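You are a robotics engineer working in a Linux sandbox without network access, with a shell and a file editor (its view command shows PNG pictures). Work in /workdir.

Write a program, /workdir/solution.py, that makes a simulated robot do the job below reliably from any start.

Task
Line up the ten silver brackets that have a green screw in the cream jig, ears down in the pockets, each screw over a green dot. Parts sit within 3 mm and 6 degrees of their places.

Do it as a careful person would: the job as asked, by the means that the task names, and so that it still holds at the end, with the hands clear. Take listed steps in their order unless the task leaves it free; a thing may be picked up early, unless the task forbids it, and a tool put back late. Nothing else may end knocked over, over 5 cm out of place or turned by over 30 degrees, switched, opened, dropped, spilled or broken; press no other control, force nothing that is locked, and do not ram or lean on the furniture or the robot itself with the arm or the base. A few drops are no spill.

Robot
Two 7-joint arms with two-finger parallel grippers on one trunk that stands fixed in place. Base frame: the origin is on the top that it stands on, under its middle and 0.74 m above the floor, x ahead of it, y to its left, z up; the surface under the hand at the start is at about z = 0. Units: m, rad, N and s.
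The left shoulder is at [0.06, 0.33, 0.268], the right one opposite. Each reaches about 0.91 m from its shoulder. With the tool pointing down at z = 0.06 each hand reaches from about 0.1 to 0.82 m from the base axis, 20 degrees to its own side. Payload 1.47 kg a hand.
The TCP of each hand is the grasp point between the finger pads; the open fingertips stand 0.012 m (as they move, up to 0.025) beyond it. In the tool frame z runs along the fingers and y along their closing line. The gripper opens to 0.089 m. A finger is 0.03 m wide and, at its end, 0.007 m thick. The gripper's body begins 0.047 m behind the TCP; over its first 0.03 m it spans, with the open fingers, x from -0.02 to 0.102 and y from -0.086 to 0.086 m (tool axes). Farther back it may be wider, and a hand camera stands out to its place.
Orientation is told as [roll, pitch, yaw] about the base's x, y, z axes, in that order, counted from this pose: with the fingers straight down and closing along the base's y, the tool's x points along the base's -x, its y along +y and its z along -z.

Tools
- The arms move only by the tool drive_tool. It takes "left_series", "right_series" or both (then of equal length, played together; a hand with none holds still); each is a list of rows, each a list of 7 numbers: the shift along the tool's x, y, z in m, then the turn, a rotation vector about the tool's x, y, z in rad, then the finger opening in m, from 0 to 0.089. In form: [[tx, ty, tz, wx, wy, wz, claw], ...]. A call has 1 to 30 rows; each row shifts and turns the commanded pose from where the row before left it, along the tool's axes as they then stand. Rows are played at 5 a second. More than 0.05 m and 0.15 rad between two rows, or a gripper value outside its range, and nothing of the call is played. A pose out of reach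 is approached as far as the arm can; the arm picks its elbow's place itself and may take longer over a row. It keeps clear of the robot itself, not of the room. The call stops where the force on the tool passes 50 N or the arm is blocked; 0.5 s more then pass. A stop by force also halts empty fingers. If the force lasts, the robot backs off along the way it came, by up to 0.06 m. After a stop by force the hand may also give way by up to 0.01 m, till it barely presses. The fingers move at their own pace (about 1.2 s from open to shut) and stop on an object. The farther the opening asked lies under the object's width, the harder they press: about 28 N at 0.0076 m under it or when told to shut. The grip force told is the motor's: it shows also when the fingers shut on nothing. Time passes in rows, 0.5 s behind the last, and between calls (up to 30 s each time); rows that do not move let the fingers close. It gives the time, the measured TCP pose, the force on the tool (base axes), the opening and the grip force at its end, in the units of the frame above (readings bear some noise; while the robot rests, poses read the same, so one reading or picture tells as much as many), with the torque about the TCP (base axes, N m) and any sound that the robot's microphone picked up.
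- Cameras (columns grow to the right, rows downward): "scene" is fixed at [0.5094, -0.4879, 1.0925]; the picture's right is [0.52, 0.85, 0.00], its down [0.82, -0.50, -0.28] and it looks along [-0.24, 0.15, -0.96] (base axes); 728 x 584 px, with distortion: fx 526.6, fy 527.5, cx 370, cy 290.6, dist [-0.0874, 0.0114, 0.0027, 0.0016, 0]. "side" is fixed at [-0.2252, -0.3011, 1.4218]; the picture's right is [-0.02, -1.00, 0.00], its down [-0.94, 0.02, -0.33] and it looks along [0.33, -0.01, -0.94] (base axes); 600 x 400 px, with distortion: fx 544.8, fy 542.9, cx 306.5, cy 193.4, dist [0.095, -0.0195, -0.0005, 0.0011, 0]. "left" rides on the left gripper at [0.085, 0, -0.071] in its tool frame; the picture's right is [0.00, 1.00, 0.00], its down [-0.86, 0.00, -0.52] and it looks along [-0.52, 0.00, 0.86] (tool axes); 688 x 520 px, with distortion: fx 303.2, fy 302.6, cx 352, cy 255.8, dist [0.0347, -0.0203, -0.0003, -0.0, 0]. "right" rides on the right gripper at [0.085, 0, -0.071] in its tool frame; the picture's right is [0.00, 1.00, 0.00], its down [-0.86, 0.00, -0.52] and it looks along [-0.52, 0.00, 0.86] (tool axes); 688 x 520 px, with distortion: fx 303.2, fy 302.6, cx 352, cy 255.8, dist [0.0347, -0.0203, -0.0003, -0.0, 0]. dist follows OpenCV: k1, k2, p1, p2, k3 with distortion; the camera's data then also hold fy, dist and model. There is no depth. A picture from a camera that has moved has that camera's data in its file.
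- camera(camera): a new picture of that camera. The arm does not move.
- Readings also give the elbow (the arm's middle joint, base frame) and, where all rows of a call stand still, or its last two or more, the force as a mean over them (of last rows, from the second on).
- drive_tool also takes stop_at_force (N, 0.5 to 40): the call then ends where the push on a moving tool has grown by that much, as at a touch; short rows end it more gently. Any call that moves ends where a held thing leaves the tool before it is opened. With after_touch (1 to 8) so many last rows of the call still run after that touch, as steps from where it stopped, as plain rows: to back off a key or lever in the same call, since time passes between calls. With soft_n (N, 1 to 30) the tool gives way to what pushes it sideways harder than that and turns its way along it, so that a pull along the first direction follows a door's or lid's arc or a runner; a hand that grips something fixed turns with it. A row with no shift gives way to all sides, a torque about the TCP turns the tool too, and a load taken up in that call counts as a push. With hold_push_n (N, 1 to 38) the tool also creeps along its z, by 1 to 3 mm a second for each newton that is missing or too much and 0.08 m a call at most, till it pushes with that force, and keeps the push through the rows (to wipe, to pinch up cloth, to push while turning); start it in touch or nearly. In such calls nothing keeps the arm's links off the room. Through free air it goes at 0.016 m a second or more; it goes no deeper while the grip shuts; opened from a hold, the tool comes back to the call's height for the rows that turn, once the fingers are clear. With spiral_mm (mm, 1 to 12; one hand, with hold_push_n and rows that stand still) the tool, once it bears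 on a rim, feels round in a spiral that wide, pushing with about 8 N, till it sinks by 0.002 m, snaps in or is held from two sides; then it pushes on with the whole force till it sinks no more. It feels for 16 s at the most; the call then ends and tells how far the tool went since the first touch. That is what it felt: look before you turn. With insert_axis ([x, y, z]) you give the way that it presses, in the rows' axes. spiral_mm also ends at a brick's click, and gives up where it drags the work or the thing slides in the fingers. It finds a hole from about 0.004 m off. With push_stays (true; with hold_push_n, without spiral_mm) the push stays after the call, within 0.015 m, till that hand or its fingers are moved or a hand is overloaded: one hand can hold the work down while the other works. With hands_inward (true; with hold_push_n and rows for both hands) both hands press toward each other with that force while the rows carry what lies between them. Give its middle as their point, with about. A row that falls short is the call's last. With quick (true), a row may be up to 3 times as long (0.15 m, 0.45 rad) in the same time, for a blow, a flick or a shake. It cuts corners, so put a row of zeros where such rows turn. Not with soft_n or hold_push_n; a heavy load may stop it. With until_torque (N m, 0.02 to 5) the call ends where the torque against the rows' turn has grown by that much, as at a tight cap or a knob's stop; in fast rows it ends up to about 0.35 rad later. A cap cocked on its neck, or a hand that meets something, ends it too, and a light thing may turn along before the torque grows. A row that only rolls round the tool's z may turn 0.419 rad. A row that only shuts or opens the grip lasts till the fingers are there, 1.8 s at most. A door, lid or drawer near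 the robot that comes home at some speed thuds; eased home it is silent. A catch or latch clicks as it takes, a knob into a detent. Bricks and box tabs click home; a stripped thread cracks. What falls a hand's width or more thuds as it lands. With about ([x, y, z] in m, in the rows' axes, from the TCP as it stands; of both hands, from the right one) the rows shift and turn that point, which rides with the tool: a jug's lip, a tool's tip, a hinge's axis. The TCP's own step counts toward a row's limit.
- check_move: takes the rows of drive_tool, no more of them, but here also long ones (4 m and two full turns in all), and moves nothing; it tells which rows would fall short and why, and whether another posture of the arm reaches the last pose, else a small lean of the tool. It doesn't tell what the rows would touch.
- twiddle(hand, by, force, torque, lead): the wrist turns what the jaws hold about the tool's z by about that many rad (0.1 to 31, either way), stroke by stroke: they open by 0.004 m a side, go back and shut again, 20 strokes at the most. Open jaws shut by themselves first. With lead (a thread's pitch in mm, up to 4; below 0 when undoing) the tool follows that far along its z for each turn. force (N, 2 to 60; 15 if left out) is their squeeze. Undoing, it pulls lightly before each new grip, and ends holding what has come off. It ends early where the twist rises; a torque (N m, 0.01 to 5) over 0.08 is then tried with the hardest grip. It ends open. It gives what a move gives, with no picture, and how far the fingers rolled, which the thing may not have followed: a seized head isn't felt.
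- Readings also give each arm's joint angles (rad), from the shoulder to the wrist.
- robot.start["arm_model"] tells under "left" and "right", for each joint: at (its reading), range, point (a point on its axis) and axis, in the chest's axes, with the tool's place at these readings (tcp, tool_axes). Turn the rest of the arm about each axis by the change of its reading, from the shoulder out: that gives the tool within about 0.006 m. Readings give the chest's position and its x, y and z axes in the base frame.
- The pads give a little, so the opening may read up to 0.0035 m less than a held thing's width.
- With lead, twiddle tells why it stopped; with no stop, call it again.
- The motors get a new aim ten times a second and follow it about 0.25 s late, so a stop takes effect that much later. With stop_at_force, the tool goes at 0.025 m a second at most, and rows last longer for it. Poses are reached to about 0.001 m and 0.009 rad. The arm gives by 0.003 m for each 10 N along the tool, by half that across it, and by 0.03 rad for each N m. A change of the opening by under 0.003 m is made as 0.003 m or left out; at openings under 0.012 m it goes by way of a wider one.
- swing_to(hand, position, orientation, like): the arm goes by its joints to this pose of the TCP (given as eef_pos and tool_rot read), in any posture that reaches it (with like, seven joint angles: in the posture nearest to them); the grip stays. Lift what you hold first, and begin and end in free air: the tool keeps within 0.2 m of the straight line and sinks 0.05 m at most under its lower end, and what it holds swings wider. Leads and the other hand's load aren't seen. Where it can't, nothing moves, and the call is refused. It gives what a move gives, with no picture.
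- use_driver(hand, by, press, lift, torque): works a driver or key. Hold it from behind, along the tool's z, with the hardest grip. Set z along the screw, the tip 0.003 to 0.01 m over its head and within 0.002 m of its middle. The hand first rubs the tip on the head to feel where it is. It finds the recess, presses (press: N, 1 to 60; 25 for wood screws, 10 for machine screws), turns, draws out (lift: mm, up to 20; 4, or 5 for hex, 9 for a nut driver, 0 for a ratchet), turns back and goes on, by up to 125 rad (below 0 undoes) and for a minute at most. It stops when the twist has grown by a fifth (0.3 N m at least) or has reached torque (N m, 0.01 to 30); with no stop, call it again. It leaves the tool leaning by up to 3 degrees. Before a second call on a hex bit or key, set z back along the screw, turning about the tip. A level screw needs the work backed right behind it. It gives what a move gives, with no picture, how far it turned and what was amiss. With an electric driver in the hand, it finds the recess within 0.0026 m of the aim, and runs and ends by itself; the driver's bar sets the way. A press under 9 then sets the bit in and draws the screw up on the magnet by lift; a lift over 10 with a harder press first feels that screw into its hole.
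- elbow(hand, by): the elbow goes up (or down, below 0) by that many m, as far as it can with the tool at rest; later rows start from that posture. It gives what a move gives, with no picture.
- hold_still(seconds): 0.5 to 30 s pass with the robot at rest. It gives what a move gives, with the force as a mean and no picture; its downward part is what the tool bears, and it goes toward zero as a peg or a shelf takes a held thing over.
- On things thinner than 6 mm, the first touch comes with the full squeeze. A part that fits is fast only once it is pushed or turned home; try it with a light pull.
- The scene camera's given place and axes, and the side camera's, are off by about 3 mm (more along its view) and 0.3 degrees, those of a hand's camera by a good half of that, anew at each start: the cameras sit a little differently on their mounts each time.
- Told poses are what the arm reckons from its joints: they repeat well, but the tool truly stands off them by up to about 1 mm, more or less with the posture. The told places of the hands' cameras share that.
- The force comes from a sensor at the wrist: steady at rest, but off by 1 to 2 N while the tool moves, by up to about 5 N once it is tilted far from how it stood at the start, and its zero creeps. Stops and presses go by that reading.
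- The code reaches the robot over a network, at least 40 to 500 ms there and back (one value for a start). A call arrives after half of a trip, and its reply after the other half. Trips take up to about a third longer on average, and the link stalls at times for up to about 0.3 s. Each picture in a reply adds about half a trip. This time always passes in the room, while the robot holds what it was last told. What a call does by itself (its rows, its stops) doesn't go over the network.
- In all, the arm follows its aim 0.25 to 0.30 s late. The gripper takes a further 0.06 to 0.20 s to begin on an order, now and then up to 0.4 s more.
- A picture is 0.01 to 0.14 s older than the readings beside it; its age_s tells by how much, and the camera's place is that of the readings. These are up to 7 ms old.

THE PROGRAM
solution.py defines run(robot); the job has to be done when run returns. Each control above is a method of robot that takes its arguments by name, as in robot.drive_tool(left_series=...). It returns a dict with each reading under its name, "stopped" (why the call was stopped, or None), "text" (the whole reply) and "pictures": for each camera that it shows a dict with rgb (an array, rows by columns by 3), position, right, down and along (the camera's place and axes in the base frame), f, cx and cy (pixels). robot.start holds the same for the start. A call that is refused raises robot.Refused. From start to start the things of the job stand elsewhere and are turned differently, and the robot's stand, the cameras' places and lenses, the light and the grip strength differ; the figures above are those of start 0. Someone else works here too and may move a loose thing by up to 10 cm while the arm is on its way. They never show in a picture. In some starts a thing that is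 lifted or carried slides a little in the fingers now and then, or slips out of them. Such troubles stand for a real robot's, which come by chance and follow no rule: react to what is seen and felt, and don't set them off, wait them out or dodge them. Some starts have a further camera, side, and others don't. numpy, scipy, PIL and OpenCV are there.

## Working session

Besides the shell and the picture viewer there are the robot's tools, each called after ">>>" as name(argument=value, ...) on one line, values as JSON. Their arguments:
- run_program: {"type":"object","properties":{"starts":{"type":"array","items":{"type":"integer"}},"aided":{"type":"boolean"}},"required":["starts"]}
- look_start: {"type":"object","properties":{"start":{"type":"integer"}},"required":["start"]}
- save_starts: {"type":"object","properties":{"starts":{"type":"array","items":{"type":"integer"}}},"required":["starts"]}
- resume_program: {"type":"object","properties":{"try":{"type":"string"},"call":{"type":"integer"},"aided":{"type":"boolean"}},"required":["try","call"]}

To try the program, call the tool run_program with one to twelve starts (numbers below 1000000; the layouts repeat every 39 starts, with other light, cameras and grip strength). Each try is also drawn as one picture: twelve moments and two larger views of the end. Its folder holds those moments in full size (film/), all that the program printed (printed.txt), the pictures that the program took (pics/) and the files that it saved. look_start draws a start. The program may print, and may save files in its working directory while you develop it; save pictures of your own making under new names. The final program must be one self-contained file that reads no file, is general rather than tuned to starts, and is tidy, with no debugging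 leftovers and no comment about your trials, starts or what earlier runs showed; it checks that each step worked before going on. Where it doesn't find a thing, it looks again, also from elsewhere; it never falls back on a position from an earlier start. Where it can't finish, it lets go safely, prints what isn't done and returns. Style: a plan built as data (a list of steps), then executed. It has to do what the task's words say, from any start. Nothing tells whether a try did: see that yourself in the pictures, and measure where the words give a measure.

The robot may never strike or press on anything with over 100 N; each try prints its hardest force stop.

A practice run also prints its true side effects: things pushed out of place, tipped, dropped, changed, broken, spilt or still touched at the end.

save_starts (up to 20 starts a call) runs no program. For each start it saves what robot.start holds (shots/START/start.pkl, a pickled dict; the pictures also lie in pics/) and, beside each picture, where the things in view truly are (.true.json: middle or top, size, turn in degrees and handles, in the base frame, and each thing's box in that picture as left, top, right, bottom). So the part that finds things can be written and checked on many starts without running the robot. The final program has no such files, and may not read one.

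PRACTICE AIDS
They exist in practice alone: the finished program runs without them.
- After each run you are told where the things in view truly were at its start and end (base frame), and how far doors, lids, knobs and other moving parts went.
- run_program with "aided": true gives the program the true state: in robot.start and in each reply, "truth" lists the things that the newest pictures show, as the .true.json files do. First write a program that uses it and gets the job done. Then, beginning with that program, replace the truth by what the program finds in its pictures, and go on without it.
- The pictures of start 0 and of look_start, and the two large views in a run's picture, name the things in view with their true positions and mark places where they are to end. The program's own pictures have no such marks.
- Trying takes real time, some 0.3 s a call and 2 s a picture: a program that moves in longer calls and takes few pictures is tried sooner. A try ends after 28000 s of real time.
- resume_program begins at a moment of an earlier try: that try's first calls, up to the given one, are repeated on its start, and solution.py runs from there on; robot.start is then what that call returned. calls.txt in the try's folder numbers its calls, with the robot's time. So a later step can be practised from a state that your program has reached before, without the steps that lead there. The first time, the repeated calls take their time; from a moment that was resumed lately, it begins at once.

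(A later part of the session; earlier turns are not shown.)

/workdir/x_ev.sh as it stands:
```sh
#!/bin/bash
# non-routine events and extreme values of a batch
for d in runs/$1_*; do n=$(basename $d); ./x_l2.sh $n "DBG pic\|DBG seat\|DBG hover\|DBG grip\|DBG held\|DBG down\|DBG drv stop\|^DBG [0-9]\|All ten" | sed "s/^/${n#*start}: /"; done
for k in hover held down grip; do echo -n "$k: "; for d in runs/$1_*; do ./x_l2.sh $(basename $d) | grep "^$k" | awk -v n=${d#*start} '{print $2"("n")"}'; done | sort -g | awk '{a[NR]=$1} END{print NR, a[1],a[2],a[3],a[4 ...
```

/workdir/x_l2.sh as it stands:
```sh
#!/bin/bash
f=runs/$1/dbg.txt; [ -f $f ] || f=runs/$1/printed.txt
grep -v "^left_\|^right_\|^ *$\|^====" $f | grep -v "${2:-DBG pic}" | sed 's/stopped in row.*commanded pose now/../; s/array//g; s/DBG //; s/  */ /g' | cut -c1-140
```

>>> run_program(starts=[206,207,208,209,210,211,219,222,233,195,196,197])

```text
start 206: the program ran to its end; ended at 466 s after 327 calls; force stops 0; side effects: none; picture: runs/019_start206/film.png
truly, at the start (base frame, m): zinc bracket middle [0.49, 0.439, 0.01], turned 28.0 degrees; zinc bracket middle [0.306, 0.317, 0.01], turned -24.0 degrees; zinc bracket middle [0.589, 0.344, 0.01], turned 2.0 degrees; zinc bracket middle [0.492, 0.263, 0.01], turned 18.0 degrees; zinc bracket middle [0.45, 0.061, 0.01], turned 30.0 degrees; zinc bracket middle [0.464, -0.416, 0.01], turned -175.0 degrees; zinc bracket middle [0.46, -0.177, 0.01], turned -10.0 degrees; zinc bracket middle [0.599, -0.344, 0.01], turned -161.0 degrees; zinc bracket middle [0.236, -0.363, 0.01], turned -137.0 degrees; zinc bracket middle [0.465, -0.092, 0.01], turned 145.0 degrees; bare zinc bracket middle [0.455, 0.158, 0.01], turned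 3.0 degrees; socket face middle [0.305, 0.443, 0.009], turned 5.0 degrees; bare zinc bracket middle [0.455, -0.257, 0.01], turned 171.0 degrees; leaflet middle [0.64, -0.026, 0.133], turned -90.0 degrees; wall plate middle [0.43, 0.558, 0.021], turned -90.0 degrees; tinned contact middle [0.28, 0.533, 0.015], turned 0.0 degrees
truly, at the end (base frame, m): zinc bracket middle [0.3, 0.013, 0.018], turned 0.0 degrees; zinc bracket middle [0.3, 0.133, 0.018], turned 0.0 degrees; zinc bracket middle [0.3, 0.053, 0.018], turned 0.0 degrees; zinc bracket middle [0.301, 0.092, 0.018], turned 0.0 degrees; zinc bracket middle [0.3, 0.174, 0.018], turned 0.0 degrees; zinc bracket middle [0.299, -0.067, 0.018], turned 0.0 degrees; zinc bracket middle [0.3, -0.147, 0.018], turned 0.0 degrees; zinc bracket middle [0.299, -0.026, 0.018], turned 0.0 degrees; zinc bracket middle [0.3, -0.107, 0.018], turned 0.0 degrees; zinc bracket middle [0.299, -0.187, 0.018], turned 0.0 degrees
All ten brackets lie in their pockets.

start 207: the program ran to its end; ended at 486 s after 329 calls; force stops 0; side effects: none; picture: runs/019_start207/film.png
truly, at the start (base frame, m): zinc bracket middle [0.226, 0.341, 0.01], turned -46.0 degrees; zinc bracket middle [0.111, 0.127, 0.01], turned 62.0 degrees; zinc bracket middle [0.509, 0.35, 0.01], turned -49.0 degrees; zinc bracket middle [0.348, 0.289, 0.01], turned -13.0 degrees; zinc bracket middle [0.441, 0.03, 0.01], turned 55.0 degrees; zinc bracket middle [0.455, -0.084, 0.01], turned 165.0 degrees; zinc bracket middle [0.467, -0.156, 0.01], turned -12.0 degrees; zinc bracket middle [0.446, -0.324, 0.01], turned -176.0 degrees; zinc bracket middle [0.154, -0.205, 0.01], turned -84.0 degrees; zinc bracket middle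 [0.213, -0.36, 0.01], turned 25.0 degrees; leaflet middle [0.643, 0.014, 0.133], turned -91.0 degrees; bare zinc bracket middle [0.455, -0.257, 0.01], turned 171.0 degrees; bare zinc bracket middle [0.455, 0.158, 0.01], turned 3.0 degrees; socket face middle [0.305, 0.443, 0.009], turned 5.0 degrees
truly, at the end (base frame, m): zinc bracket middle [0.299, 0.053, 0.018], turned 0.0 degrees; zinc bracket middle [0.3, 0.133, 0.018], turned 0.0 degrees; zinc bracket middle [0.299, 0.013, 0.018], turned 0.0 degrees; zinc bracket middle [0.299, 0.093, 0.018], turned 0.0 degrees; zinc bracket middle [0.3, 0.173, 0.018], turned 0.0 degrees; zinc bracket middle [0.3, -0.187, 0.018], turned 0.0 degrees; zinc bracket middle [0.3, -0.148, 0.018], turned 0.0 degrees; zinc bracket middle [0.3, -0.067, 0.018], turned 0.0 degrees; zinc bracket middle [0.299, -0.107, 0.018], turned 0.0 degrees; zinc bracket middle [0.3, -0.026, 0.018], turned 0.0 degrees
All ten brackets lie in their pockets.

start 208: the program ran to its end; ended at 492 s after 324 calls; force stops 0; side effects: none; picture: runs/019_start208/film.png
truly, at the start (base frame, m): zinc bracket middle [0.126, 0.137, 0.01], turned 49.0 degrees; zinc bracket middle [0.457, 0.154, 0.01], turned -12.0 degrees; zinc bracket middle [0.245, 0.21, 0.01], turned 116.0 degrees; zinc bracket middle [0.458, -0.194, 0.01], turned 4.0 degrees; zinc bracket middle [0.443, -0.066, 0.01], turned 12.0 degrees; zinc bracket middle [0.152, -0.231, 0.01], turned 110.0 degrees; zinc bracket middle [0.454, -0.272, 0.01], turned -13.0 degrees; zinc bracket middle [0.384, -0.451, 0.01], turned 26.0 degrees; zinc bracket middle [0.209, -0.39, 0.01], turned 130.0 degrees; zinc bracket middle [0.174, -0.524, 0.01], turned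 4.0 degrees; bare zinc bracket middle [0.455, -0.357, 0.01], turned 171.0 degrees; bare zinc bracket middle [0.455, 0.058, 0.01], turned 3.0 degrees; leaflet middle [0.636, -0.134, 0.133], turned -90.0 degrees; socket face middle [0.305, 0.343, 0.009], turned 5.0 degrees
truly, at the end (base frame, m): zinc bracket middle [0.3, 0.073, 0.018], turned 0.0 degrees; zinc bracket middle [0.299, 0.033, 0.018], turned 0.0 degrees; zinc bracket middle [0.3, -0.006, 0.018], turned 0.0 degrees; zinc bracket middle [0.3, -0.247, 0.018], turned 0.0 degrees; zinc bracket middle [0.299, -0.287, 0.018], turned 0.0 degrees; zinc bracket middle [0.301, -0.207, 0.018], turned 0.0 degrees; zinc bracket middle [0.3, -0.167, 0.018], turned 0.0 degrees; zinc bracket middle [0.3, -0.086, 0.018], turned 0.0 degrees; zinc bracket middle [0.3, -0.127, 0.018], turned 0.0 degrees; zinc bracket middle [0.3, -0.046, 0.018], turned -1.0 degrees; socket face middle [0.305, 0.343, 0.009], turned 5.0 degrees
All ten brackets lie in their pockets.

start 209: the program ran to its end; ended at 649 s after 371 calls; force stops 0; side effects: none; picture: runs/019_start209/film.png
truly, at the start (base frame, m): zinc bracket middle [0.192, 0.314, 0.01], turned 67.0 degrees; zinc bracket middle [0.332, 0.342, 0.01], turned 64.0 degrees; zinc bracket middle [0.568, 0.316, 0.01], turned -169.0 degrees; zinc bracket middle [0.431, 0.255, 0.01], turned -128.0 degrees; zinc bracket middle [0.465, 0.041, 0.01], turned -125.0 degrees; zinc bracket middle [0.446, -0.09, 0.01], turned -17.0 degrees; zinc bracket middle [0.33, -0.311, 0.01], turned 66.0 degrees; zinc bracket middle [0.212, -0.31, 0.01], turned -144.0 degrees; zinc bracket middle [0.143, -0.097, 0.01], turned 122.0 degrees; zinc bracket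 middle [0.402, -0.449, 0.01], turned 146.0 degrees; leaflet middle [0.626, -0.027, 0.133], turned -91.0 degrees; bare zinc bracket middle [0.455, 0.158, 0.01], turned 3.0 degrees; bare zinc bracket middle [0.455, -0.257, 0.01], turned 171.0 degrees; socket face middle [0.305, 0.443, 0.009], turned 5.0 degrees; wall plate middle [0.43, 0.558, 0.021], turned -90.0 degrees
truly, at the end (base frame, m): zinc bracket middle [0.301, 0.094, 0.018], turned -1.0 degrees; zinc bracket middle [0.299, 0.052, 0.018], turned 0.0 degrees; zinc bracket middle [0.3, 0.014, 0.018], turned -1.0 degrees; zinc bracket middle [0.299, 0.133, 0.018], turned 0.0 degrees; zinc bracket middle [0.3, 0.174, 0.018], turned 0.0 degrees; zinc bracket middle [0.3, -0.187, 0.018], turned 0.0 degrees; zinc bracket middle [0.299, -0.107, 0.018], turned 0.0 degrees; zinc bracket middle [0.299, -0.066, 0.018], turned 0.0 degrees; zinc bracket middle [0.299, -0.148, 0.018], turned 0.0 degrees; zinc bracket middle [0.3, -0.026, 0.018], turned 0.0 degrees
seat bracket 6 of 10: the bracket left the fingers on the way
seat bracket 6 of 10: the bracket left the fingers on the way
All ten brackets lie in their pockets.

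start 210: the program ran to its end; ended at 465 s after 328 calls; force stops 0; side effects: none; picture: runs/019_start210/film.png
truly, at the start (base frame, m): zinc bracket middle [0.106, 0.129, 0.01], turned 173.0 degrees; zinc bracket middle [0.371, 0.279, 0.01], turned 99.0 degrees; zinc bracket middle [0.262, 0.282, 0.01], turned -101.0 degrees; zinc bracket middle [0.476, 0.318, 0.01], turned 101.0 degrees; zinc bracket middle [0.453, 0.018, 0.01], turned 13.0 degrees; zinc bracket middle [0.429, -0.13, 0.01], turned -42.0 degrees; zinc bracket middle [0.444, -0.236, 0.01], turned -8.0 degrees; zinc bracket middle [0.483, -0.445, 0.01], turned -87.0 degrees; zinc bracket middle [0.296, -0.416, 0.01], turned -37.0 degrees; zinc bracket middle [0.561, -0.333, 0.01], turned -101.0 degrees; bare zinc bracket middle [0.455, 0.108, 0.01], turned 3.0 degrees; leaflet middle [0.647, -0.035, 0.133], turned -91.0 degrees; bare zinc bracket middle [0.455, -0.307, 0.01], turned 171.0 degrees; socket face middle [0.305, 0.393, 0.009], turned 5.0 degrees
truly, at the end (base frame, m): zinc bracket middle [0.3, 0.083, 0.018], turned 0.0 degrees; zinc bracket middle [0.3, 0.004, 0.018], turned 0.0 degrees; zinc bracket middle [0.3, 0.044, 0.018], turned 0.0 degrees; zinc bracket middle [0.3, -0.037, 0.018], turned 0.0 degrees; zinc bracket middle [0.301, 0.123, 0.018], turned 1.0 degrees; zinc bracket middle [0.3, -0.236, 0.018], turned 0.0 degrees; zinc bracket middle [0.301, -0.197, 0.018], turned 0.0 degrees; zinc bracket middle [0.299, -0.078, 0.018], turned 0.0 degrees; zinc bracket middle [0.299, -0.157, 0.018], turned 0.0 degrees; zinc bracket middle [0.3, -0.117, 0.018], turned 0.0 degrees
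All ten brackets lie in their pockets.

start 211: the program ran to its end; ended at 732 s after 447 calls; force stops 0; side effects: none; picture: runs/019_start211/film.png
truly, at the start (base frame, m): zinc bracket middle [0.19, -0.13, 0.01], turned 106.0 degrees; zinc bracket middle [0.349, -0.106, 0.01], turned -64.0 degrees; zinc bracket middle [0.536, 0.004, 0.01], turned 145.0 degrees; zinc bracket middle [0.59, -0.111, 0.01], turned 137.0 degrees; zinc bracket middle [0.432, -0.431, 0.01], turned -101.0 degrees; zinc bracket middle [0.178, -0.329, 0.01], turned 94.0 degrees; zinc bracket middle [0.399, -0.76, 0.01], turned -69.0 degrees; zinc bracket middle [0.509, -0.762, 0.01], turned 34.0 degrees; zinc bracket middle [0.16, -0.468, 0.01], turned -109.0 degrees; zinc bracket middle [0.047, -0.648, 0.01], turned 129.0 degrees; socket face middle [0.305, 0.043, 0.009], turned 5.0 degrees; wall plate middle [0.43, 0.158, 0.021], turned -90.0 degrees; bare zinc bracket middle [0.455, -0.242, 0.01], turned 3.0 degrees; tinned contact middle [0.28, 0.133, 0.015], turned 0.0 degrees; tinned contact middle [0.28, 0.163, 0.015], turned 0.0 degrees; bare zinc bracket middle [0.455, -0.657, 0.01], turned 171.0 degrees
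truly, at the end (base frame, m): zinc bracket middle [0.3, -0.226, 0.018], turned 0.0 degrees; zinc bracket middle [0.299, -0.467, 0.018], turned 0.0 degrees; zinc bracket middle [0.3, -0.266, 0.018], turned 0.0 degrees; zinc bracket middle [0.3, -0.307, 0.018], turned 0.0 degrees; zinc bracket middle [0.3, -0.506, 0.018], turned 0.0 degrees; zinc bracket middle [0.299, -0.587, 0.018], turned 0.0 degrees; zinc bracket middle [0.299, -0.387, 0.018], turned 0.0 degrees; zinc bracket middle [0.3, -0.347, 0.018], turned 0.0 degrees; zinc bracket middle [0.3, -0.547, 0.018], turned 0.0 degrees; zinc bracket middle [0.299, -0.427, 0.018], turned 0.0 degrees
seat bracket 1 of 10: the fingers ended 0.000 m short of the bracket and 0.057 m apart
seat bracket 1 of 10: the bracket is no longer where it was seen
seat bracket 4 of 10: the bracket left the fingers on the way
seat bracket 9 of 10: the bracket left the fingers on the way
All ten brackets lie in their pockets.

start 219: the program ran to its end; ended at 491 s after 346 calls; force stops 0; side effects: none; picture: runs/019_start219/film.png
truly, at the start (base frame, m): zinc bracket middle [0.183, 0.015, 0.01], turned 17.0 degrees; zinc bracket middle [0.307, -0.002, 0.01], turned 125.0 degrees; zinc bracket middle [0.088, -0.215, 0.01], turned -112.0 degrees; zinc bracket middle [0.433, -0.049, 0.01], turned -77.0 degrees; zinc bracket middle [0.457, -0.316, 0.01], turned 84.0 degrees; zinc bracket middle [0.479, -0.75, 0.01], turned -71.0 degrees; zinc bracket middle [0.071, -0.563, 0.01], turned 150.0 degrees; zinc bracket middle [0.156, -0.414, 0.01], turned 174.0 degrees; zinc bracket middle [0.459, -0.458, 0.01], turned -35.0 degrees; zinc bracket middle [0.332, -0.646, 0.01], turned 58.0 degrees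; bare zinc bracket middle [0.455, -0.142, 0.01], turned 3.0 degrees; socket face middle [0.305, 0.143, 0.009], turned 5.0 degrees; leaflet middle [0.642, -0.273, 0.133], turned -89.0 degrees; wall plate middle [0.43, 0.258, 0.021], turned -90.0 degrees; tinned contact middle [0.28, 0.233, 0.015], turned 0.0 degrees; tinned contact middle [0.28, 0.263, 0.015], turned 0.0 degrees
truly, at the end (base frame, m): zinc bracket middle [0.301, -0.126, 0.018], turned 0.0 degrees; zinc bracket middle [0.3, -0.327, 0.018], turned 0.0 degrees; zinc bracket middle [0.299, -0.407, 0.018], turned 0.0 degrees; zinc bracket middle [0.3, -0.367, 0.018], turned 0.0 degrees; zinc bracket middle [0.3, -0.487, 0.018], turned 0.0 degrees; zinc bracket middle [0.3, -0.167, 0.018], turned 0.0 degrees; zinc bracket middle [0.301, -0.246, 0.018], turned 0.0 degrees; zinc bracket middle [0.299, -0.206, 0.018], turned 0.0 degrees; zinc bracket middle [0.3, -0.446, 0.018], turned 0.0 degrees; zinc bracket middle [0.3, -0.286, 0.018], turned 0.0 degrees; brass contact middle [0.28, 0.323, 0.015], turned 0.0 degrees; brass contact middle [0.28, 0.293, 0.015], turned 0.0 degrees; tinned contact middle [0.28, 0.263, 0.015], turned 0.0 degrees
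seat bracket 2 of 10: the bracket is no longer where it was seen
All ten brackets lie in their pockets.

start 222: the program ran to its end; ended at 460 s after 349 calls; force stops 0; side effects: none; picture: runs/019_start222/film.png
truly, at the start (base frame, m): zinc bracket middle [0.132, 0.049, 0.01], turned -82.0 degrees; zinc bracket middle [0.342, 0.237, 0.01], turned -98.0 degrees; zinc bracket middle [0.444, 0.297, 0.01], turned -66.0 degrees; zinc bracket middle [0.474, 0.142, 0.01], turned -176.0 degrees; zinc bracket middle [0.139, 0.204, 0.01], turned 16.0 degrees; zinc bracket middle [0.076, -0.202, 0.01], turned 118.0 degrees; zinc bracket middle [0.388, -0.17, 0.01], turned -118.0 degrees; zinc bracket middle [0.462, -0.557, 0.01], turned -45.0 degrees; zinc bracket middle [0.292, -0.449, 0.01], turned -37.0 degrees; zinc bracket middle [0.158, -0.442, 0.01], turned 92.0 degrees; bare zinc bracket middle [0.405, 0.058, 0.01], turned 3.0 degrees; leaflet middle [0.591, -0.115, 0.133], turned -92.0 degrees; socket face middle [0.255, 0.343, 0.009], turned 5.0 degrees; bare zinc bracket middle [0.405, -0.357, 0.01], turned 171.0 degrees; wall plate middle [0.38, 0.458, 0.021], turned -90.0 degrees; tinned contact middle [0.23, 0.433, 0.015], turned 0.0 degrees
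truly, at the end (base frame, m): zinc bracket middle [0.25, 0.074, 0.018], turned 0.0 degrees; zinc bracket middle [0.25, -0.047, 0.018], turned 0.0 degrees; zinc bracket middle [0.25, -0.086, 0.018], turned 0.0 degrees; zinc bracket middle [0.25, -0.006, 0.018], turned 0.0 degrees; zinc bracket middle [0.25, 0.033, 0.018], turned 0.0 degrees; zinc bracket middle [0.25, -0.246, 0.018], turned 0.0 degrees; zinc bracket middle [0.249, -0.287, 0.018], turned 0.0 degrees; zinc bracket middle [0.249, -0.127, 0.018], turned 1.0 degrees; zinc bracket middle [0.249, -0.207, 0.018], turned 0.0 degrees; zinc bracket middle [0.25, -0.167, 0.018], turned 0.0 degrees; socket face middle [0.255, 0.343, 0.009], turned 5.0 degrees; tinned contact middle [0.23, 0.433, 0.015], turned 0.0 degrees
seat bracket 5 of 10: the fingers ended 0.001 m short of the bracket and 0.057 m apart
seat bracket 5 of 10: the bracket is no longer where it was seen
All ten brackets lie in their pockets.

start 233: the program ran to its end; ended at 523 s after 352 calls; force stops 0; side effects: none; picture: runs/019_start233/film.png
truly, at the start (base frame, m): zinc bracket middle [0.108, 0.162, 0.01], turned -116.0 degrees; zinc bracket middle [0.479, 0.437, 0.01], turned 3.0 degrees; zinc bracket middle [0.574, 0.316, 0.01], turned 123.0 degrees; zinc bracket middle [0.394, 0.313, 0.01], turned 149.0 degrees; zinc bracket middle [0.419, 0.059, 0.01], turned -120.0 degrees; zinc bracket middle [0.445, -0.081, 0.01], turned 162.0 degrees; zinc bracket middle [0.45, -0.153, 0.01], turned -10.0 degrees; zinc bracket middle [0.58, -0.399, 0.01], turned 70.0 degrees; zinc bracket middle [0.422, -0.36, 0.01], turned 104.0 degrees; zinc bracket middle [0.301, -0.356, 0.01], turned -42.0 degrees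; bare zinc bracket middle [0.455, -0.257, 0.01], turned 171.0 degrees; bare zinc bracket middle [0.455, 0.158, 0.01], turned 3.0 degrees; leaflet middle [0.639, -0.007, 0.133], turned -90.0 degrees; socket face middle [0.305, 0.443, 0.009], turned 5.0 degrees
truly, at the end (base frame, m): zinc bracket middle [0.299, 0.133, 0.018], turned 0.0 degrees; zinc bracket middle [0.299, 0.014, 0.018], turned 0.0 degrees; zinc bracket middle [0.299, 0.053, 0.018], turned 0.0 degrees; zinc bracket middle [0.3, 0.093, 0.018], turned 0.0 degrees; zinc bracket middle [0.299, 0.173, 0.018], turned 0.0 degrees; zinc bracket middle [0.3, -0.187, 0.018], turned 0.0 degrees; zinc bracket middle [0.3, -0.147, 0.018], turned 0.0 degrees; zinc bracket middle [0.3, -0.026, 0.018], turned 0.0 degrees; zinc bracket middle [0.3, -0.067, 0.018], turned 0.0 degrees; zinc bracket middle [0.3, -0.106, 0.018], turned 0.0 degrees
seat bracket 5 of 10: the bracket left the fingers on the way
All ten brackets lie in their pockets.

start 195: the program ran to its end; ended at 447 s after 323 calls; force stops 0; side effects: none; picture: runs/019_start195/film.png
truly, at the start (base frame, m): zinc bracket middle [0.157, -0.19, 0.01], turned 157.0 degrees; zinc bracket middle [0.183, 0.061, 0.01], turned -104.0 degrees; zinc bracket middle [0.407, 0.082, 0.01], turned -46.0 degrees; zinc bracket middle [0.291, 0.014, 0.01], turned -67.0 degrees; zinc bracket middle [0.441, -0.217, 0.01], turned -11.0 degrees; zinc bracket middle [0.439, -0.373, 0.01], turned 17.0 degrees; zinc bracket middle [0.364, -0.638, 0.01], turned 10.0 degrees; zinc bracket middle [0.327, -0.752, 0.01], turned 68.0 degrees; zinc bracket middle [0.115, -0.689, 0.01], turned 30.0 degrees; zinc bracket middle [0.136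, -0.51, 0.01], turned 157.0 degrees; bare zinc bracket middle [0.455, -0.142, 0.01], turned 3.0 degrees; socket face middle [0.305, 0.143, 0.009], turned 5.0 degrees; wall plate middle [0.43, 0.258, 0.021], turned -90.0 degrees; tinned contact middle [0.28, 0.233, 0.015], turned 0.0 degrees; leaflet middle [0.624, -0.396, 0.133], turned -90.0 degrees; tinned contact middle [0.28, 0.263, 0.015], turned 0.0 degrees
truly, at the end (base frame, m): zinc bracket middle [0.3, -0.406, 0.018], turned 0.0 degrees; zinc bracket middle [0.3, -0.167, 0.018], turned 1.0 degrees; zinc bracket middle [0.3, -0.207, 0.018], turned 0.0 degrees; zinc bracket middle [0.299, -0.126, 0.018], turned 0.0 degrees; zinc bracket middle [0.3, -0.447, 0.018], turned 0.0 degrees; zinc bracket middle [0.299, -0.488, 0.018], turned 0.0 degrees; zinc bracket middle [0.3, -0.326, 0.018], turned 0.0 degrees; zinc bracket middle [0.3, -0.247, 0.018], turned 0.0 degrees; zinc bracket middle [0.3, -0.287, 0.018], turned 0.0 degrees; zinc bracket middle [0.299, -0.367, 0.018], turned 0.0 degrees; brass contact middle [0.28, 0.323, 0.015], turned 0.0 degrees; brass contact middle [0.28, 0.293, 0.015], turned 0.0 degrees; tinned contact middle [0.28, 0.263, 0.015], turned 0.0 degrees
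seat bracket 3 of 10: the bracket is no longer where it was seen
All ten brackets lie in their pockets.

start 196: the program ran to its end; ended at 480 s after 314 calls; force stops 0; side effects: none; picture: runs/019_start196/film.png
truly, at the start (base frame, m): zinc bracket middle [0.285, 0.332, 0.01], turned 87.0 degrees; zinc bracket middle [0.136, 0.069, 0.01], turned -171.0 degrees; zinc bracket middle [0.474, 0.414, 0.01], turned -11.0 degrees; zinc bracket middle [0.462, 0.265, 0.01], turned 15.0 degrees; zinc bracket middle [0.113, 0.177, 0.01], turned 70.0 degrees; zinc bracket middle [0.449, 0.027, 0.01], turned -35.0 degrees; zinc bracket middle [0.44, -0.142, 0.01], turned -118.0 degrees; zinc bracket middle [0.482, -0.354, 0.01], turned -80.0 degrees; zinc bracket middle [0.108, -0.177, 0.01], turned -92.0 degrees; zinc bracket middle [0.388, -0.39, 0.01], turned -138.0 degrees; leaflet middle [0.647, 0.021, 0.133], turned -90.0 degrees; brass contact middle [0.28, 0.623, 0.015], turned 0.0 degrees; brass contact middle [0.28, 0.593, 0.015], turned 0.0 degrees; tinned contact middle [0.28, 0.563, 0.015], turned 0.0 degrees; tinned contact middle [0.28, 0.533, 0.015], turned 0.0 degrees; bare zinc bracket middle [0.455, -0.257, 0.01], turned 171.0 degrees
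truly, at the end (base frame, m): zinc bracket middle [0.299, 0.013, 0.018], turned 0.0 degrees; zinc bracket middle [0.3, 0.134, 0.018], turned 0.0 degrees; zinc bracket middle [0.3, -0.027, 0.018], turned 0.0 degrees; zinc bracket middle [0.301, 0.052, 0.018], turned 0.0 degrees; zinc bracket middle [0.299, 0.093, 0.018], turned 0.0 degrees; zinc bracket middle [0.3, 0.173, 0.018], turned 0.0 degrees; zinc bracket middle [0.3, -0.186, 0.018], turned -1.0 degrees; zinc bracket middle [0.3, -0.106, 0.018], turned 0.0 degrees; zinc bracket middle [0.299, -0.146, 0.018], turned 0.0 degrees; zinc bracket middle [0.299, -0.066, 0.018], turned 0.0 degrees
All ten brackets lie in their pockets.

start 197: the program ran to its end; ended at 487 s after 339 calls; force stops 0; side effects: none; picture: runs/019_start197/film.png
truly, at the start (base frame, m): zinc bracket middle [0.524, 0.319, 0.01], turned -177.0 degrees; zinc bracket middle [0.26, 0.259, 0.01], turned -148.0 degrees; zinc bracket middle [0.082, -0.04, 0.01], turned 84.0 degrees; zinc bracket middle [0.56, 0.189, 0.01], turned 67.0 degrees; zinc bracket middle [0.439, 0.18, 0.01], turned 153.0 degrees; zinc bracket middle [0.469, -0.114, 0.01], turned 57.0 degrees; zinc bracket middle [0.441, -0.261, 0.01], turned 88.0 degrees; zinc bracket middle [0.449, -0.51, 0.01], turned -146.0 degrees; zinc bracket middle [0.345, -0.411, 0.01], turned 71.0 degrees; zinc bracket middle [0.245, -0.409, 0.01], turned -49.0 degrees; bare zinc bracket middle [0.455, 0.058, 0.01], turned 3.0 degrees; leaflet middle [0.639, -0.107, 0.133], turned -90.0 degrees; bare zinc bracket middle [0.455, -0.357, 0.01], turned 171.0 degrees; socket face middle [0.305, 0.343, 0.009], turned 5.0 degrees; tinned contact middle [0.28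, 0.433, 0.015], turned 0.0 degrees
truly, at the end (base frame, m): zinc bracket middle [0.3, -0.046, 0.018], turned 0.0 degrees; zinc bracket middle [0.3, 0.034, 0.018], turned 0.0 degrees; zinc bracket middle [0.3, -0.206, 0.018], turned 0.0 degrees; zinc bracket middle [0.3, -0.006, 0.018], turned 0.0 degrees; zinc bracket middle [0.3, 0.074, 0.018], turned 0.0 degrees; zinc bracket middle [0.3, -0.286, 0.018], turned 0.0 degrees; zinc bracket middle [0.3, -0.246, 0.018], turned 0.0 degrees; zinc bracket middle [0.301, -0.086, 0.018], turned 0.0 degrees; zinc bracket middle [0.299, -0.126, 0.018], turned 0.0 degrees; zinc bracket middle [0.3, -0.167, 0.018], turned 0.0 degrees; socket face middle [0.305, 0.343, 0.009], turned 5.0 degrees
seat bracket 10 of 10: the bracket left the fingers on the way
All ten brackets lie in their pockets.
```

```bash
cd /workdir; ./x_ev.sh 019 2>&1 | cut -c1-170 | head -80; for s in 209 211 233 197; do echo "== $s"; ./x_l2.sh 019_start$s | grep -B4 -A5 "left the fingers"; done
```

```text
195: seat bracket 3 of 10: the bracket is no longer where it was seen
195: swing left True [-1.68 -1.05 1.56 1.17 0.18 1.49 -0.27] [-1.24 -0.97 1.27 1.41 0.15 1.58 -0.21] [-1.18 -0.77 1.42 1.42 -0.08 1.57 -0.05] 0.0
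195: swing left True [-1.18 -0.77 1.42 1.42 -0.08 1.57 -0.05] [-0.79 -0.89 0.97 1.67 0.13 1.66 -0.15] [-0.6 -0.68 1.01 1.67 -0.09 1.66 0.05] 0.05
197: swing left True [-0.83 0.36 0.86 2.24 -0.41 0.71 1.94] [-0.63 0.38 0.99 2.27 -0.48 0.72 1.26] [-0.58 0.35 0.93 2.27 -0.44 0.71 1.25] 0.009 s
197: seat bracket 10 of 10: the bracket left the fingers on the way
197: lost [0.487 0.175 0.046] 123 388.6
197: found 3 0.84 (([0.5086, 0.2375, 0.0101]), ([ 0., -0., 115.]))
209: swing left True [ 0.03 0.25 0.55 2.38 -0.41 0.31 0.33] [ 0.11 0.07 0.56 2.53 -0.57 0.41 1.27] [ 0.13 0.1 0.53 2.51 -0.56 0.39 1.16] 0.012 st
209: seat bracket 6 of 10: the bracket left the fingers on the way
209: lost [0.413 0.069 0.044] -90 330.4
209: found 3 0.75 (([0.4329, 0.0543, 0.01 ]), ([ -0., 0., -94.]))
209: swing left True [ 0.12 -0.13 0.52 2.69 0.12 0.56 -1.6 ] [ 0.12 -0.35 0.53 2.87 0.31 0.6 -1.21] [ 0.12 -0.35 0.52 2.88 0.31 0.59 -1.21] 0.001
209: seat bracket 6 of 10: the bracket left the fingers on the way
209: lost [0.3 0.174 0.046] 0 393.4
209: found 3 0.79 (([0.335 , 0.1681, 0.0147]), ([-0., 5., 8.]))
211: seat bracket 1 of 10: the fingers ended 0.000 m short of the bracket and 0.057 m apart
211: seat bracket 1 of 10: the bracket is no longer where it was seen
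211: swing right True [ 2.31 -0.45 -1.43 2.62 2.43 -0.72 -1.49] [ 1.93 -0.28 -1.52 2.58 2.66 -0.64 -1.69] [ 1.93 -0.33 -1.49 2.59 2.58 -0.66 -1.5
211: seat bracket 4 of 10: the bracket left the fingers on the way
211: lost [ 0.289 -0.277 0.045] 53 265.3
211: found 3 0.35 (([ 0.2743, -0.2533, 0.0248]), ([-97., -2., 75.]))
211: found 3 0.44 (([ 0.2737, -0.2539, 0.0249]), ([-98., 1., 76.]))
211: lost [ 0.459 -0.362 0.014] -14 363.7
211: found 3 0.83 (([ 0.4584, -0.3655, 0.0101]), ([ 0., -0., -15.]))
211: swing left True [ 0.74 0.59 0.18 1.7 -0.13 0.86 0.65] [ 0.92 0.66 0.3 1.62 -0.23 0.9 -0.27] [ 0.92 0.66 0.3 1.61 -0.23 0.91 -0.27] 0.002 sto
211: seat bracket 9 of 10: the bracket left the fingers on the way
211: lost [ 0.298 -0.228 0.045] -1 599.8
211: found 3 0.81 (([ 0.3153, -0.2475, 0.0218]), ([-0., -4., 53.]))
211: swing right True [-0.2 -0.91 0.24 2.22 -0.44 1.49 0.01] [-0.43 -0.86 0.49 2.35 -0.87 0.95 0.01] [ 0.09 -0.71 0.23 2.31 -1.16 1.26 0.18] 0.10
211: swing right True [-1.31 -0.93 1.12 2.43 -1.7 -0.5 0.07] [-1. -0.97 0.84 2.35 -1.24 0.1 0.03] [-0.73 -0.75 0.75 2.32 -1.51 0.37 0.14] 0.078 N
219: seat bracket 2 of 10: the bracket is no longer where it was seen
222: seat bracket 5 of 10: the fingers ended 0.001 m short of the bracket and 0.057 m apart
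222: seat bracket 5 of 10: the bracket is no longer where it was seen
233: swing left True [ 1.77 -0.34 -2.03 2.36 -0.48 0.68 -1.42] [ 2.07 -0.33 -1.94 2.4 -0.5 0.68 -1.03] [ 2.05 -0.34 -1.93 2.4 -0.51 0.69 -1.03] 0
233: seat bracket 5 of 10: the bracket left the fingers on the way
233: lost [0.477 0.274 0.046] 2 246.4
233: found 3 0.66 (([0.4861, 0.3662, 0.0104]), ([ 1., 0., -22.]))
233: found 3 0.83 (([0.4863, 0.3662, 0.0102]), ([ 0., 0., -22.]))
hover: 129 0.56(211) 0.81(209) 0.81(209) 0.82(209) .. 0.95(207) 0.95(219) 0.96(222)
held: 121 0.58(209) 0.59(211) 0.61(208) 0.64(209) .. 0.88(211) 0.89(219) 0.91(209)
down: 121 -0.0004(195) -0.0004(207) -0.0004(208) -0.0003(209) .. 0.0015(233) 0.0019(211) 0.004(208)
grip: 129 -0.0012(207) -0.001(207) -0.0009(195) -0.0009(197) .. 0.0011(219) 0.0012(219) 0.0016(233)
== 209
298.6 left 9 0.066 [0. 0. 1.] 15.0 1.7 [0.465 0.04 ] [0.3 0.174 0.008] [0. 0. 0.]
hover 0.83 [0.4652 0.0411 0.0013] -124.5 0.0017 0.0 True
grip -0.0004 0.0676 26.3 [-0.6, 0.2, 0.8]
swing left True [ 0.03 0.25 0.55 2.38 -0.41 0.31 0.33] [ 0.11 0.07 0.56 2.53 -0.57 0.41 1.27] [ 0.13 0.1 0.53 2.51 -0.56 0.39 1.16] 0.012 st
seat bracket 6 of 10: the bracket left the fingers on the way
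lost [0.413 0.069 0.044] -90 330.4
found 3 0.75 (([0.4329, 0.0543, 0.01 ]), ([ -0., 0., -94.]))
350.3 left 9 0.066 [0. 0. 1.] 0.0 0.8 [0.433 0.054] [0.3 0.174 0.008] [0. 0. 0.]
hover 0.82 [0.4326 0.0541 0.0009] -94.4 0.0009 0.0 True
grip 0.0002 0.0673 26.2 [-0.7, 0.2, 1.4]
swing left True [ 0.12 -0.13 0.52 2.69 0.12 0.56 -1.6 ] [ 0.12 -0.35 0.53 2.87 0.31 0.6 -1.21] [ 0.12 -0.35 0.52 2.88 0.31 0.59 -1.21] 0.001
seat bracket 6 of 10: the bracket left the fingers on the way
lost [0.3 0.174 0.046] 0 393.4
found 3 0.79 (([0.335 , 0.1681, 0.0147]), ([-0., 5., 8.]))
413.1 left 9 0.066 [0. 0. 1.] 0.0 0.5 [0.334 0.168] [0.3 0.174 0.008] [0. 0. 0.]
hover 0.81 [0.334 0.168 0.0051] 8.4 0.0004 0.0 True
grip -0.0004 0.0673 26.1 [-1.0, 0.5, 1.2]
== 211
246.5 right 3 0.066 [0. 0. 1.] 0.0 1.1 [ 0.19 -0.129] [ 0.299 -0.466 0.007] [ 0. 0. -0.]
hover 0.83 [ 0.19 -0.13 0.0007] 105.8 0.001 0.0 True
grip 0.0003 0.0673 27.8 [-0.5, -0.4, 1.5]
swing right True [ 2.31 -0.45 -1.43 2.62 2.43 -0.72 -1.49] [ 1.93 -0.28 -1.52 2.58 2.66 -0.64 -1.69] [ 1.93 -0.33 -1.49 2.59 2.58 -0.66 -1.5
seat bracket 4 of 10: the bracket left the fingers on the way
lost [ 0.289 -0.277 0.045] 53 265.3
found 3 0.35 (([ 0.2743, -0.2533, 0.0248]), ([-97., -2., 75.]))
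found 3 0.44 (([ 0.2737, -0.2539, 0.0249]), ([-98., 1., 76.]))
312.1 right None 0.066 [ 0. -1. 0.] 90.0 4.1 [ 0.283 -0.256] [ 0.46 -0.36 0.014] [-48. 0. -14.]
hover 0.56 [ 0.2823 -0.2559 0.0251] 74.7 0.0015 0.03 True
--
572.0 left 9 0.066 [0. 0. 1.] 0.0 0.8 [0.536 0.004] [ 0.3 -0.227 0.008] [ 0. 0. -0.]
hover 0.94 [5.359e-01 4.000e-03 3.000e-04] 144.6 0.0003 0.0 True
grip -0.0004 0.0676 26.1 [-0.1, 0.1, 0.7]
swing left True [ 0.74 0.59 0.18 1.7 -0.13 0.86 0.65] [ 0.92 0.66 0.3 1.62 -0.23 0.9 -0.27] [ 0.92 0.66 0.3 1.61 -0.23 0.91 -0.27] 0.002 sto
seat bracket 9 of 10: the bracket left the fingers on the way
lost [ 0.298 -0.228 0.045] -1 599.8
found 3 0.81 (([ 0.3153, -0.2475, 0.0218]), ([-0., -4., 53.]))
616.4 right 8 0.066 [0. 0. 1.] -15.0 1.5 [ 0.316 -0.247] [ 0.299 -0.266 0.007] [ 0. 0. -0.]
swing right True [-0.2 -0.91 0.24 2.22 -0.44 1.49 0.01] [-0.43 -0.86 0.49 2.35 -0.87 0.95 0.01] [ 0.09 -0.71 0.23 2.31 -1.16 1.26 0.18] 0.10
hover 0.84 [ 0.3159 -0.2469 0.0121] 52.8 0.0003 0.0 True
== 233
230.2 left 5 0.066 [0. 0. 1.] 0.0 0.8 [0.479 0.437] [0.299 0.013 0.008] [0. 0. 0.]
hover 0.88 [4.789e-01 4.365e-01 3.000e-04] 2.9 0.0004 0.0 True
grip 0.0003 0.0672 24.1 [0.1, 0.4, 1.0]
swing left True [ 1.77 -0.34 -2.03 2.36 -0.48 0.68 -1.42] [ 2.07 -0.33 -1.94 2.4 -0.5 0.68 -1.03] [ 2.05 -0.34 -1.93 2.4 -0.51 0.69 -1.03] 0
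seat bracket 5 of 10: the bracket left the fingers on the way
lost [0.477 0.274 0.046] 2 246.4
found 3 0.66 (([0.4861, 0.3662, 0.0104]), ([ 1., 0., -22.]))
found 3 0.83 (([0.4863, 0.3662, 0.0102]), ([ 0., 0., -22.]))
294.8 left 5 0.066 [0. 0. 1.] 0.0 0.7 [0.486 0.366] [0.299 0.013 0.008] [0. 0. 0.]
hover 0.9 [4.864e-01 3.667e-01 2.000e-04] -21.9 0.0005 0.0 True
== 197
371.8 left 6 0.066 [0. 0. 1.] 0.0 0.8 [0.524 0.317] [ 0.299 -0.047 0.009] [ 0. 0. -0.]
hover 0.93 [0.5236 0.3176 0.0019] -177.4 0.002 0.0 True
grip 0.0004 0.0672 26.6 [0.3, 0.3, 0.4]
swing left True [-0.83 0.36 0.86 2.24 -0.41 0.71 1.94] [-0.63 0.38 0.99 2.27 -0.48 0.72 1.26] [-0.58 0.35 0.93 2.27 -0.44 0.71 1.25] 0.009 s
seat bracket 10 of 10: the bracket left the fingers on the way
lost [0.487 0.175 0.046] 123 388.6
found 3 0.84 (([0.5086, 0.2375, 0.0101]), ([ 0., -0., 115.]))
405.5 left 6 0.066 [0. 0. 1.] 0.0 1.0 [0.509 0.238] [ 0.299 -0.047 0.009] [ 0. 0. -0.]
hover 0.9 [0.5088 0.2372 0.0024] 115.4 0.0023 0.0 True
grip 0.0002 0.0672 26.4 [0.0, 0.7, 0.8]
```

```bash
cd /workdir && grep -h "DBG swing" runs/019_start{209,211,233,197}/dbg.txt | grep -v " None " | sed 's/.*\] 0\.[0-9]* /: /' | cut -c1-10; grep -h "DBG swing" runs/019_start{209,211,233,197}/dbg.txt | grep -v " None " | cut -c140-420; ./x_l2.sh 019_start208 | grep -B4 -A5 "down 0.004"; ./x_l2.sh 019_start211 | grep -B4 -A6 "hover 0.56"
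```

```text
: stopped 
: stopped 
: stopped 
: stopped 
: stopped 
: stopped 
 0.39  1.16] 0.012 stopped (left hand): the held thing left the tool; the commanded pose is now the measured one 0.0568 [0.408  0.0687 0.0711]
 0.59 -1.21] 0.001 stopped (left hand): the held thing left the tool; the commanded pose is now the measured one 0.0568 [0.2996 0.1739 0.0698]
 -0.66 -1.59] 0.013 stopped (right hand): the held thing left the tool; the commanded pose is now the measured one 0.0563 [ 0.2894 -0.2767  0.0693]
 0.91 -0.27] 0.002 stopped (left hand): the held thing left the tool; the commanded pose is now the measured one 0.0568 [ 0.2982 -0.2277  0.0693]
 0.69 -1.03] 0.004 stopped (left hand): the held thing left the tool; the commanded pose is now the measured one 0.0563 [0.4773 0.2741 0.0702]
 0.71  1.25] 0.009 stopped (left hand): the held thing left the tool; the commanded pose is now the measured one 0.0568 [0.4872 0.1747 0.0701]
hover 0.87 [ 0.2084 -0.3903 0.0005] 130.2 0.0013 0.01 True
grip 0.0004 0.0673 26.5 [-0.2, -0.8, 1.5]
held 0.76 [0.3 0.1 1.1] [-0. -0. 0.]
drv stop [-0.7 -0.4 -4. ] [0.1 0.2 0. ] .. [-0.2, -0.2, -0.4] 0.0673
down 0.004 True [-0.2, -0.2, -0.4] 0.0673
held 0.8 [1. 0.2 4.2] [ 0. 0. -0.]
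down 0.0001 False [-0.1, 0.1, 0.6] 0.0673
seat 0.76 [ 0.1 -0.4 0.2] 0.001 0.03
285.5 right 5 0.066 [0. 0. 1.] 0.0 1.1 [ 0.383 -0.451] [ 0.3 -0.087 0.008] [ 0. 0. -0.]
hover 0.93 [ 0.3838 -0.4519 0.0007] 26.0 0.0011 0.0 True
lost [ 0.289 -0.277 0.045] 53 265.3
found 3 0.35 (([ 0.2743, -0.2533, 0.0248]), ([-97., -2., 75.]))
found 3 0.44 (([ 0.2737, -0.2539, 0.0249]), ([-98., 1., 76.]))
312.1 right None 0.066 [ 0. -1. 0.] 90.0 4.1 [ 0.283 -0.256] [ 0.46 -0.36 0.014] [-48. 0. -14.]
hover 0.56 [ 0.2823 -0.2559 0.0251] 74.7 0.0015 0.03 True
grip 0.0002 0.0673 27.5 [-0.5, 0.0, 0.7]
lost [ 0.459 -0.362 0.014] -14 363.7
found 3 0.83 (([ 0.4584, -0.3655, 0.0101]), ([ 0., -0., -15.]))
378.3 right 3 0.066 [0. 0. 1.] 0.0 1.0 [ 0.35 -0.106] [ 0.299 -0.466 0.007] [ 0. 0. -0.]
hover 0.87 [ 0.3499 -0.1064 0.0004] -64.5 0.0005 0.0 True
grip 0.0007 0.0673 28.0 [0.0, 0.1, 0.7]
```

View /workdir/runs/019_start211/film.png

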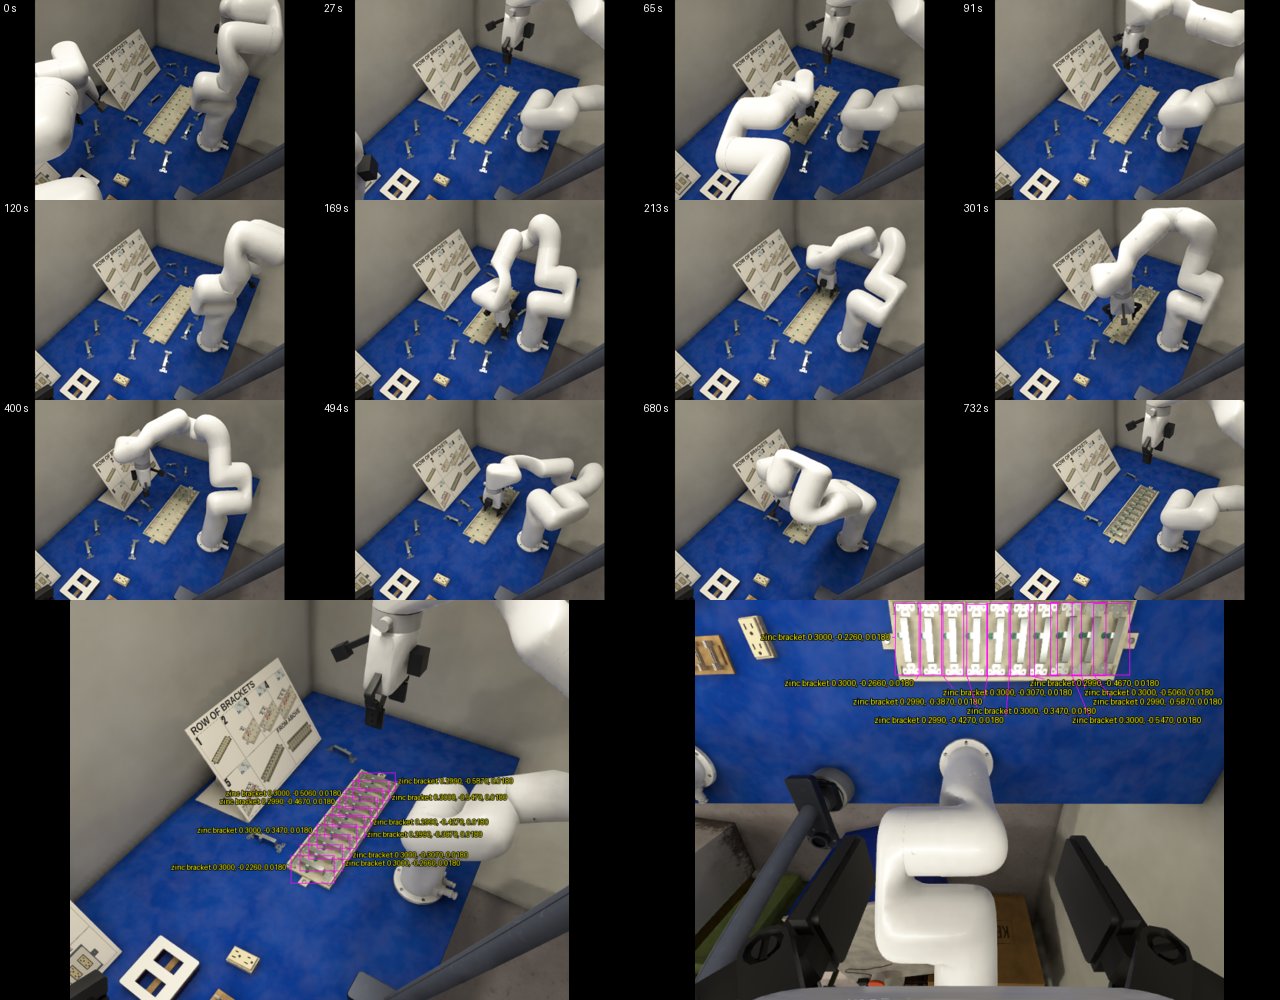

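```bash
cd /workdir && cp -r src /tmp/src_019
```

```text
(no output)
```

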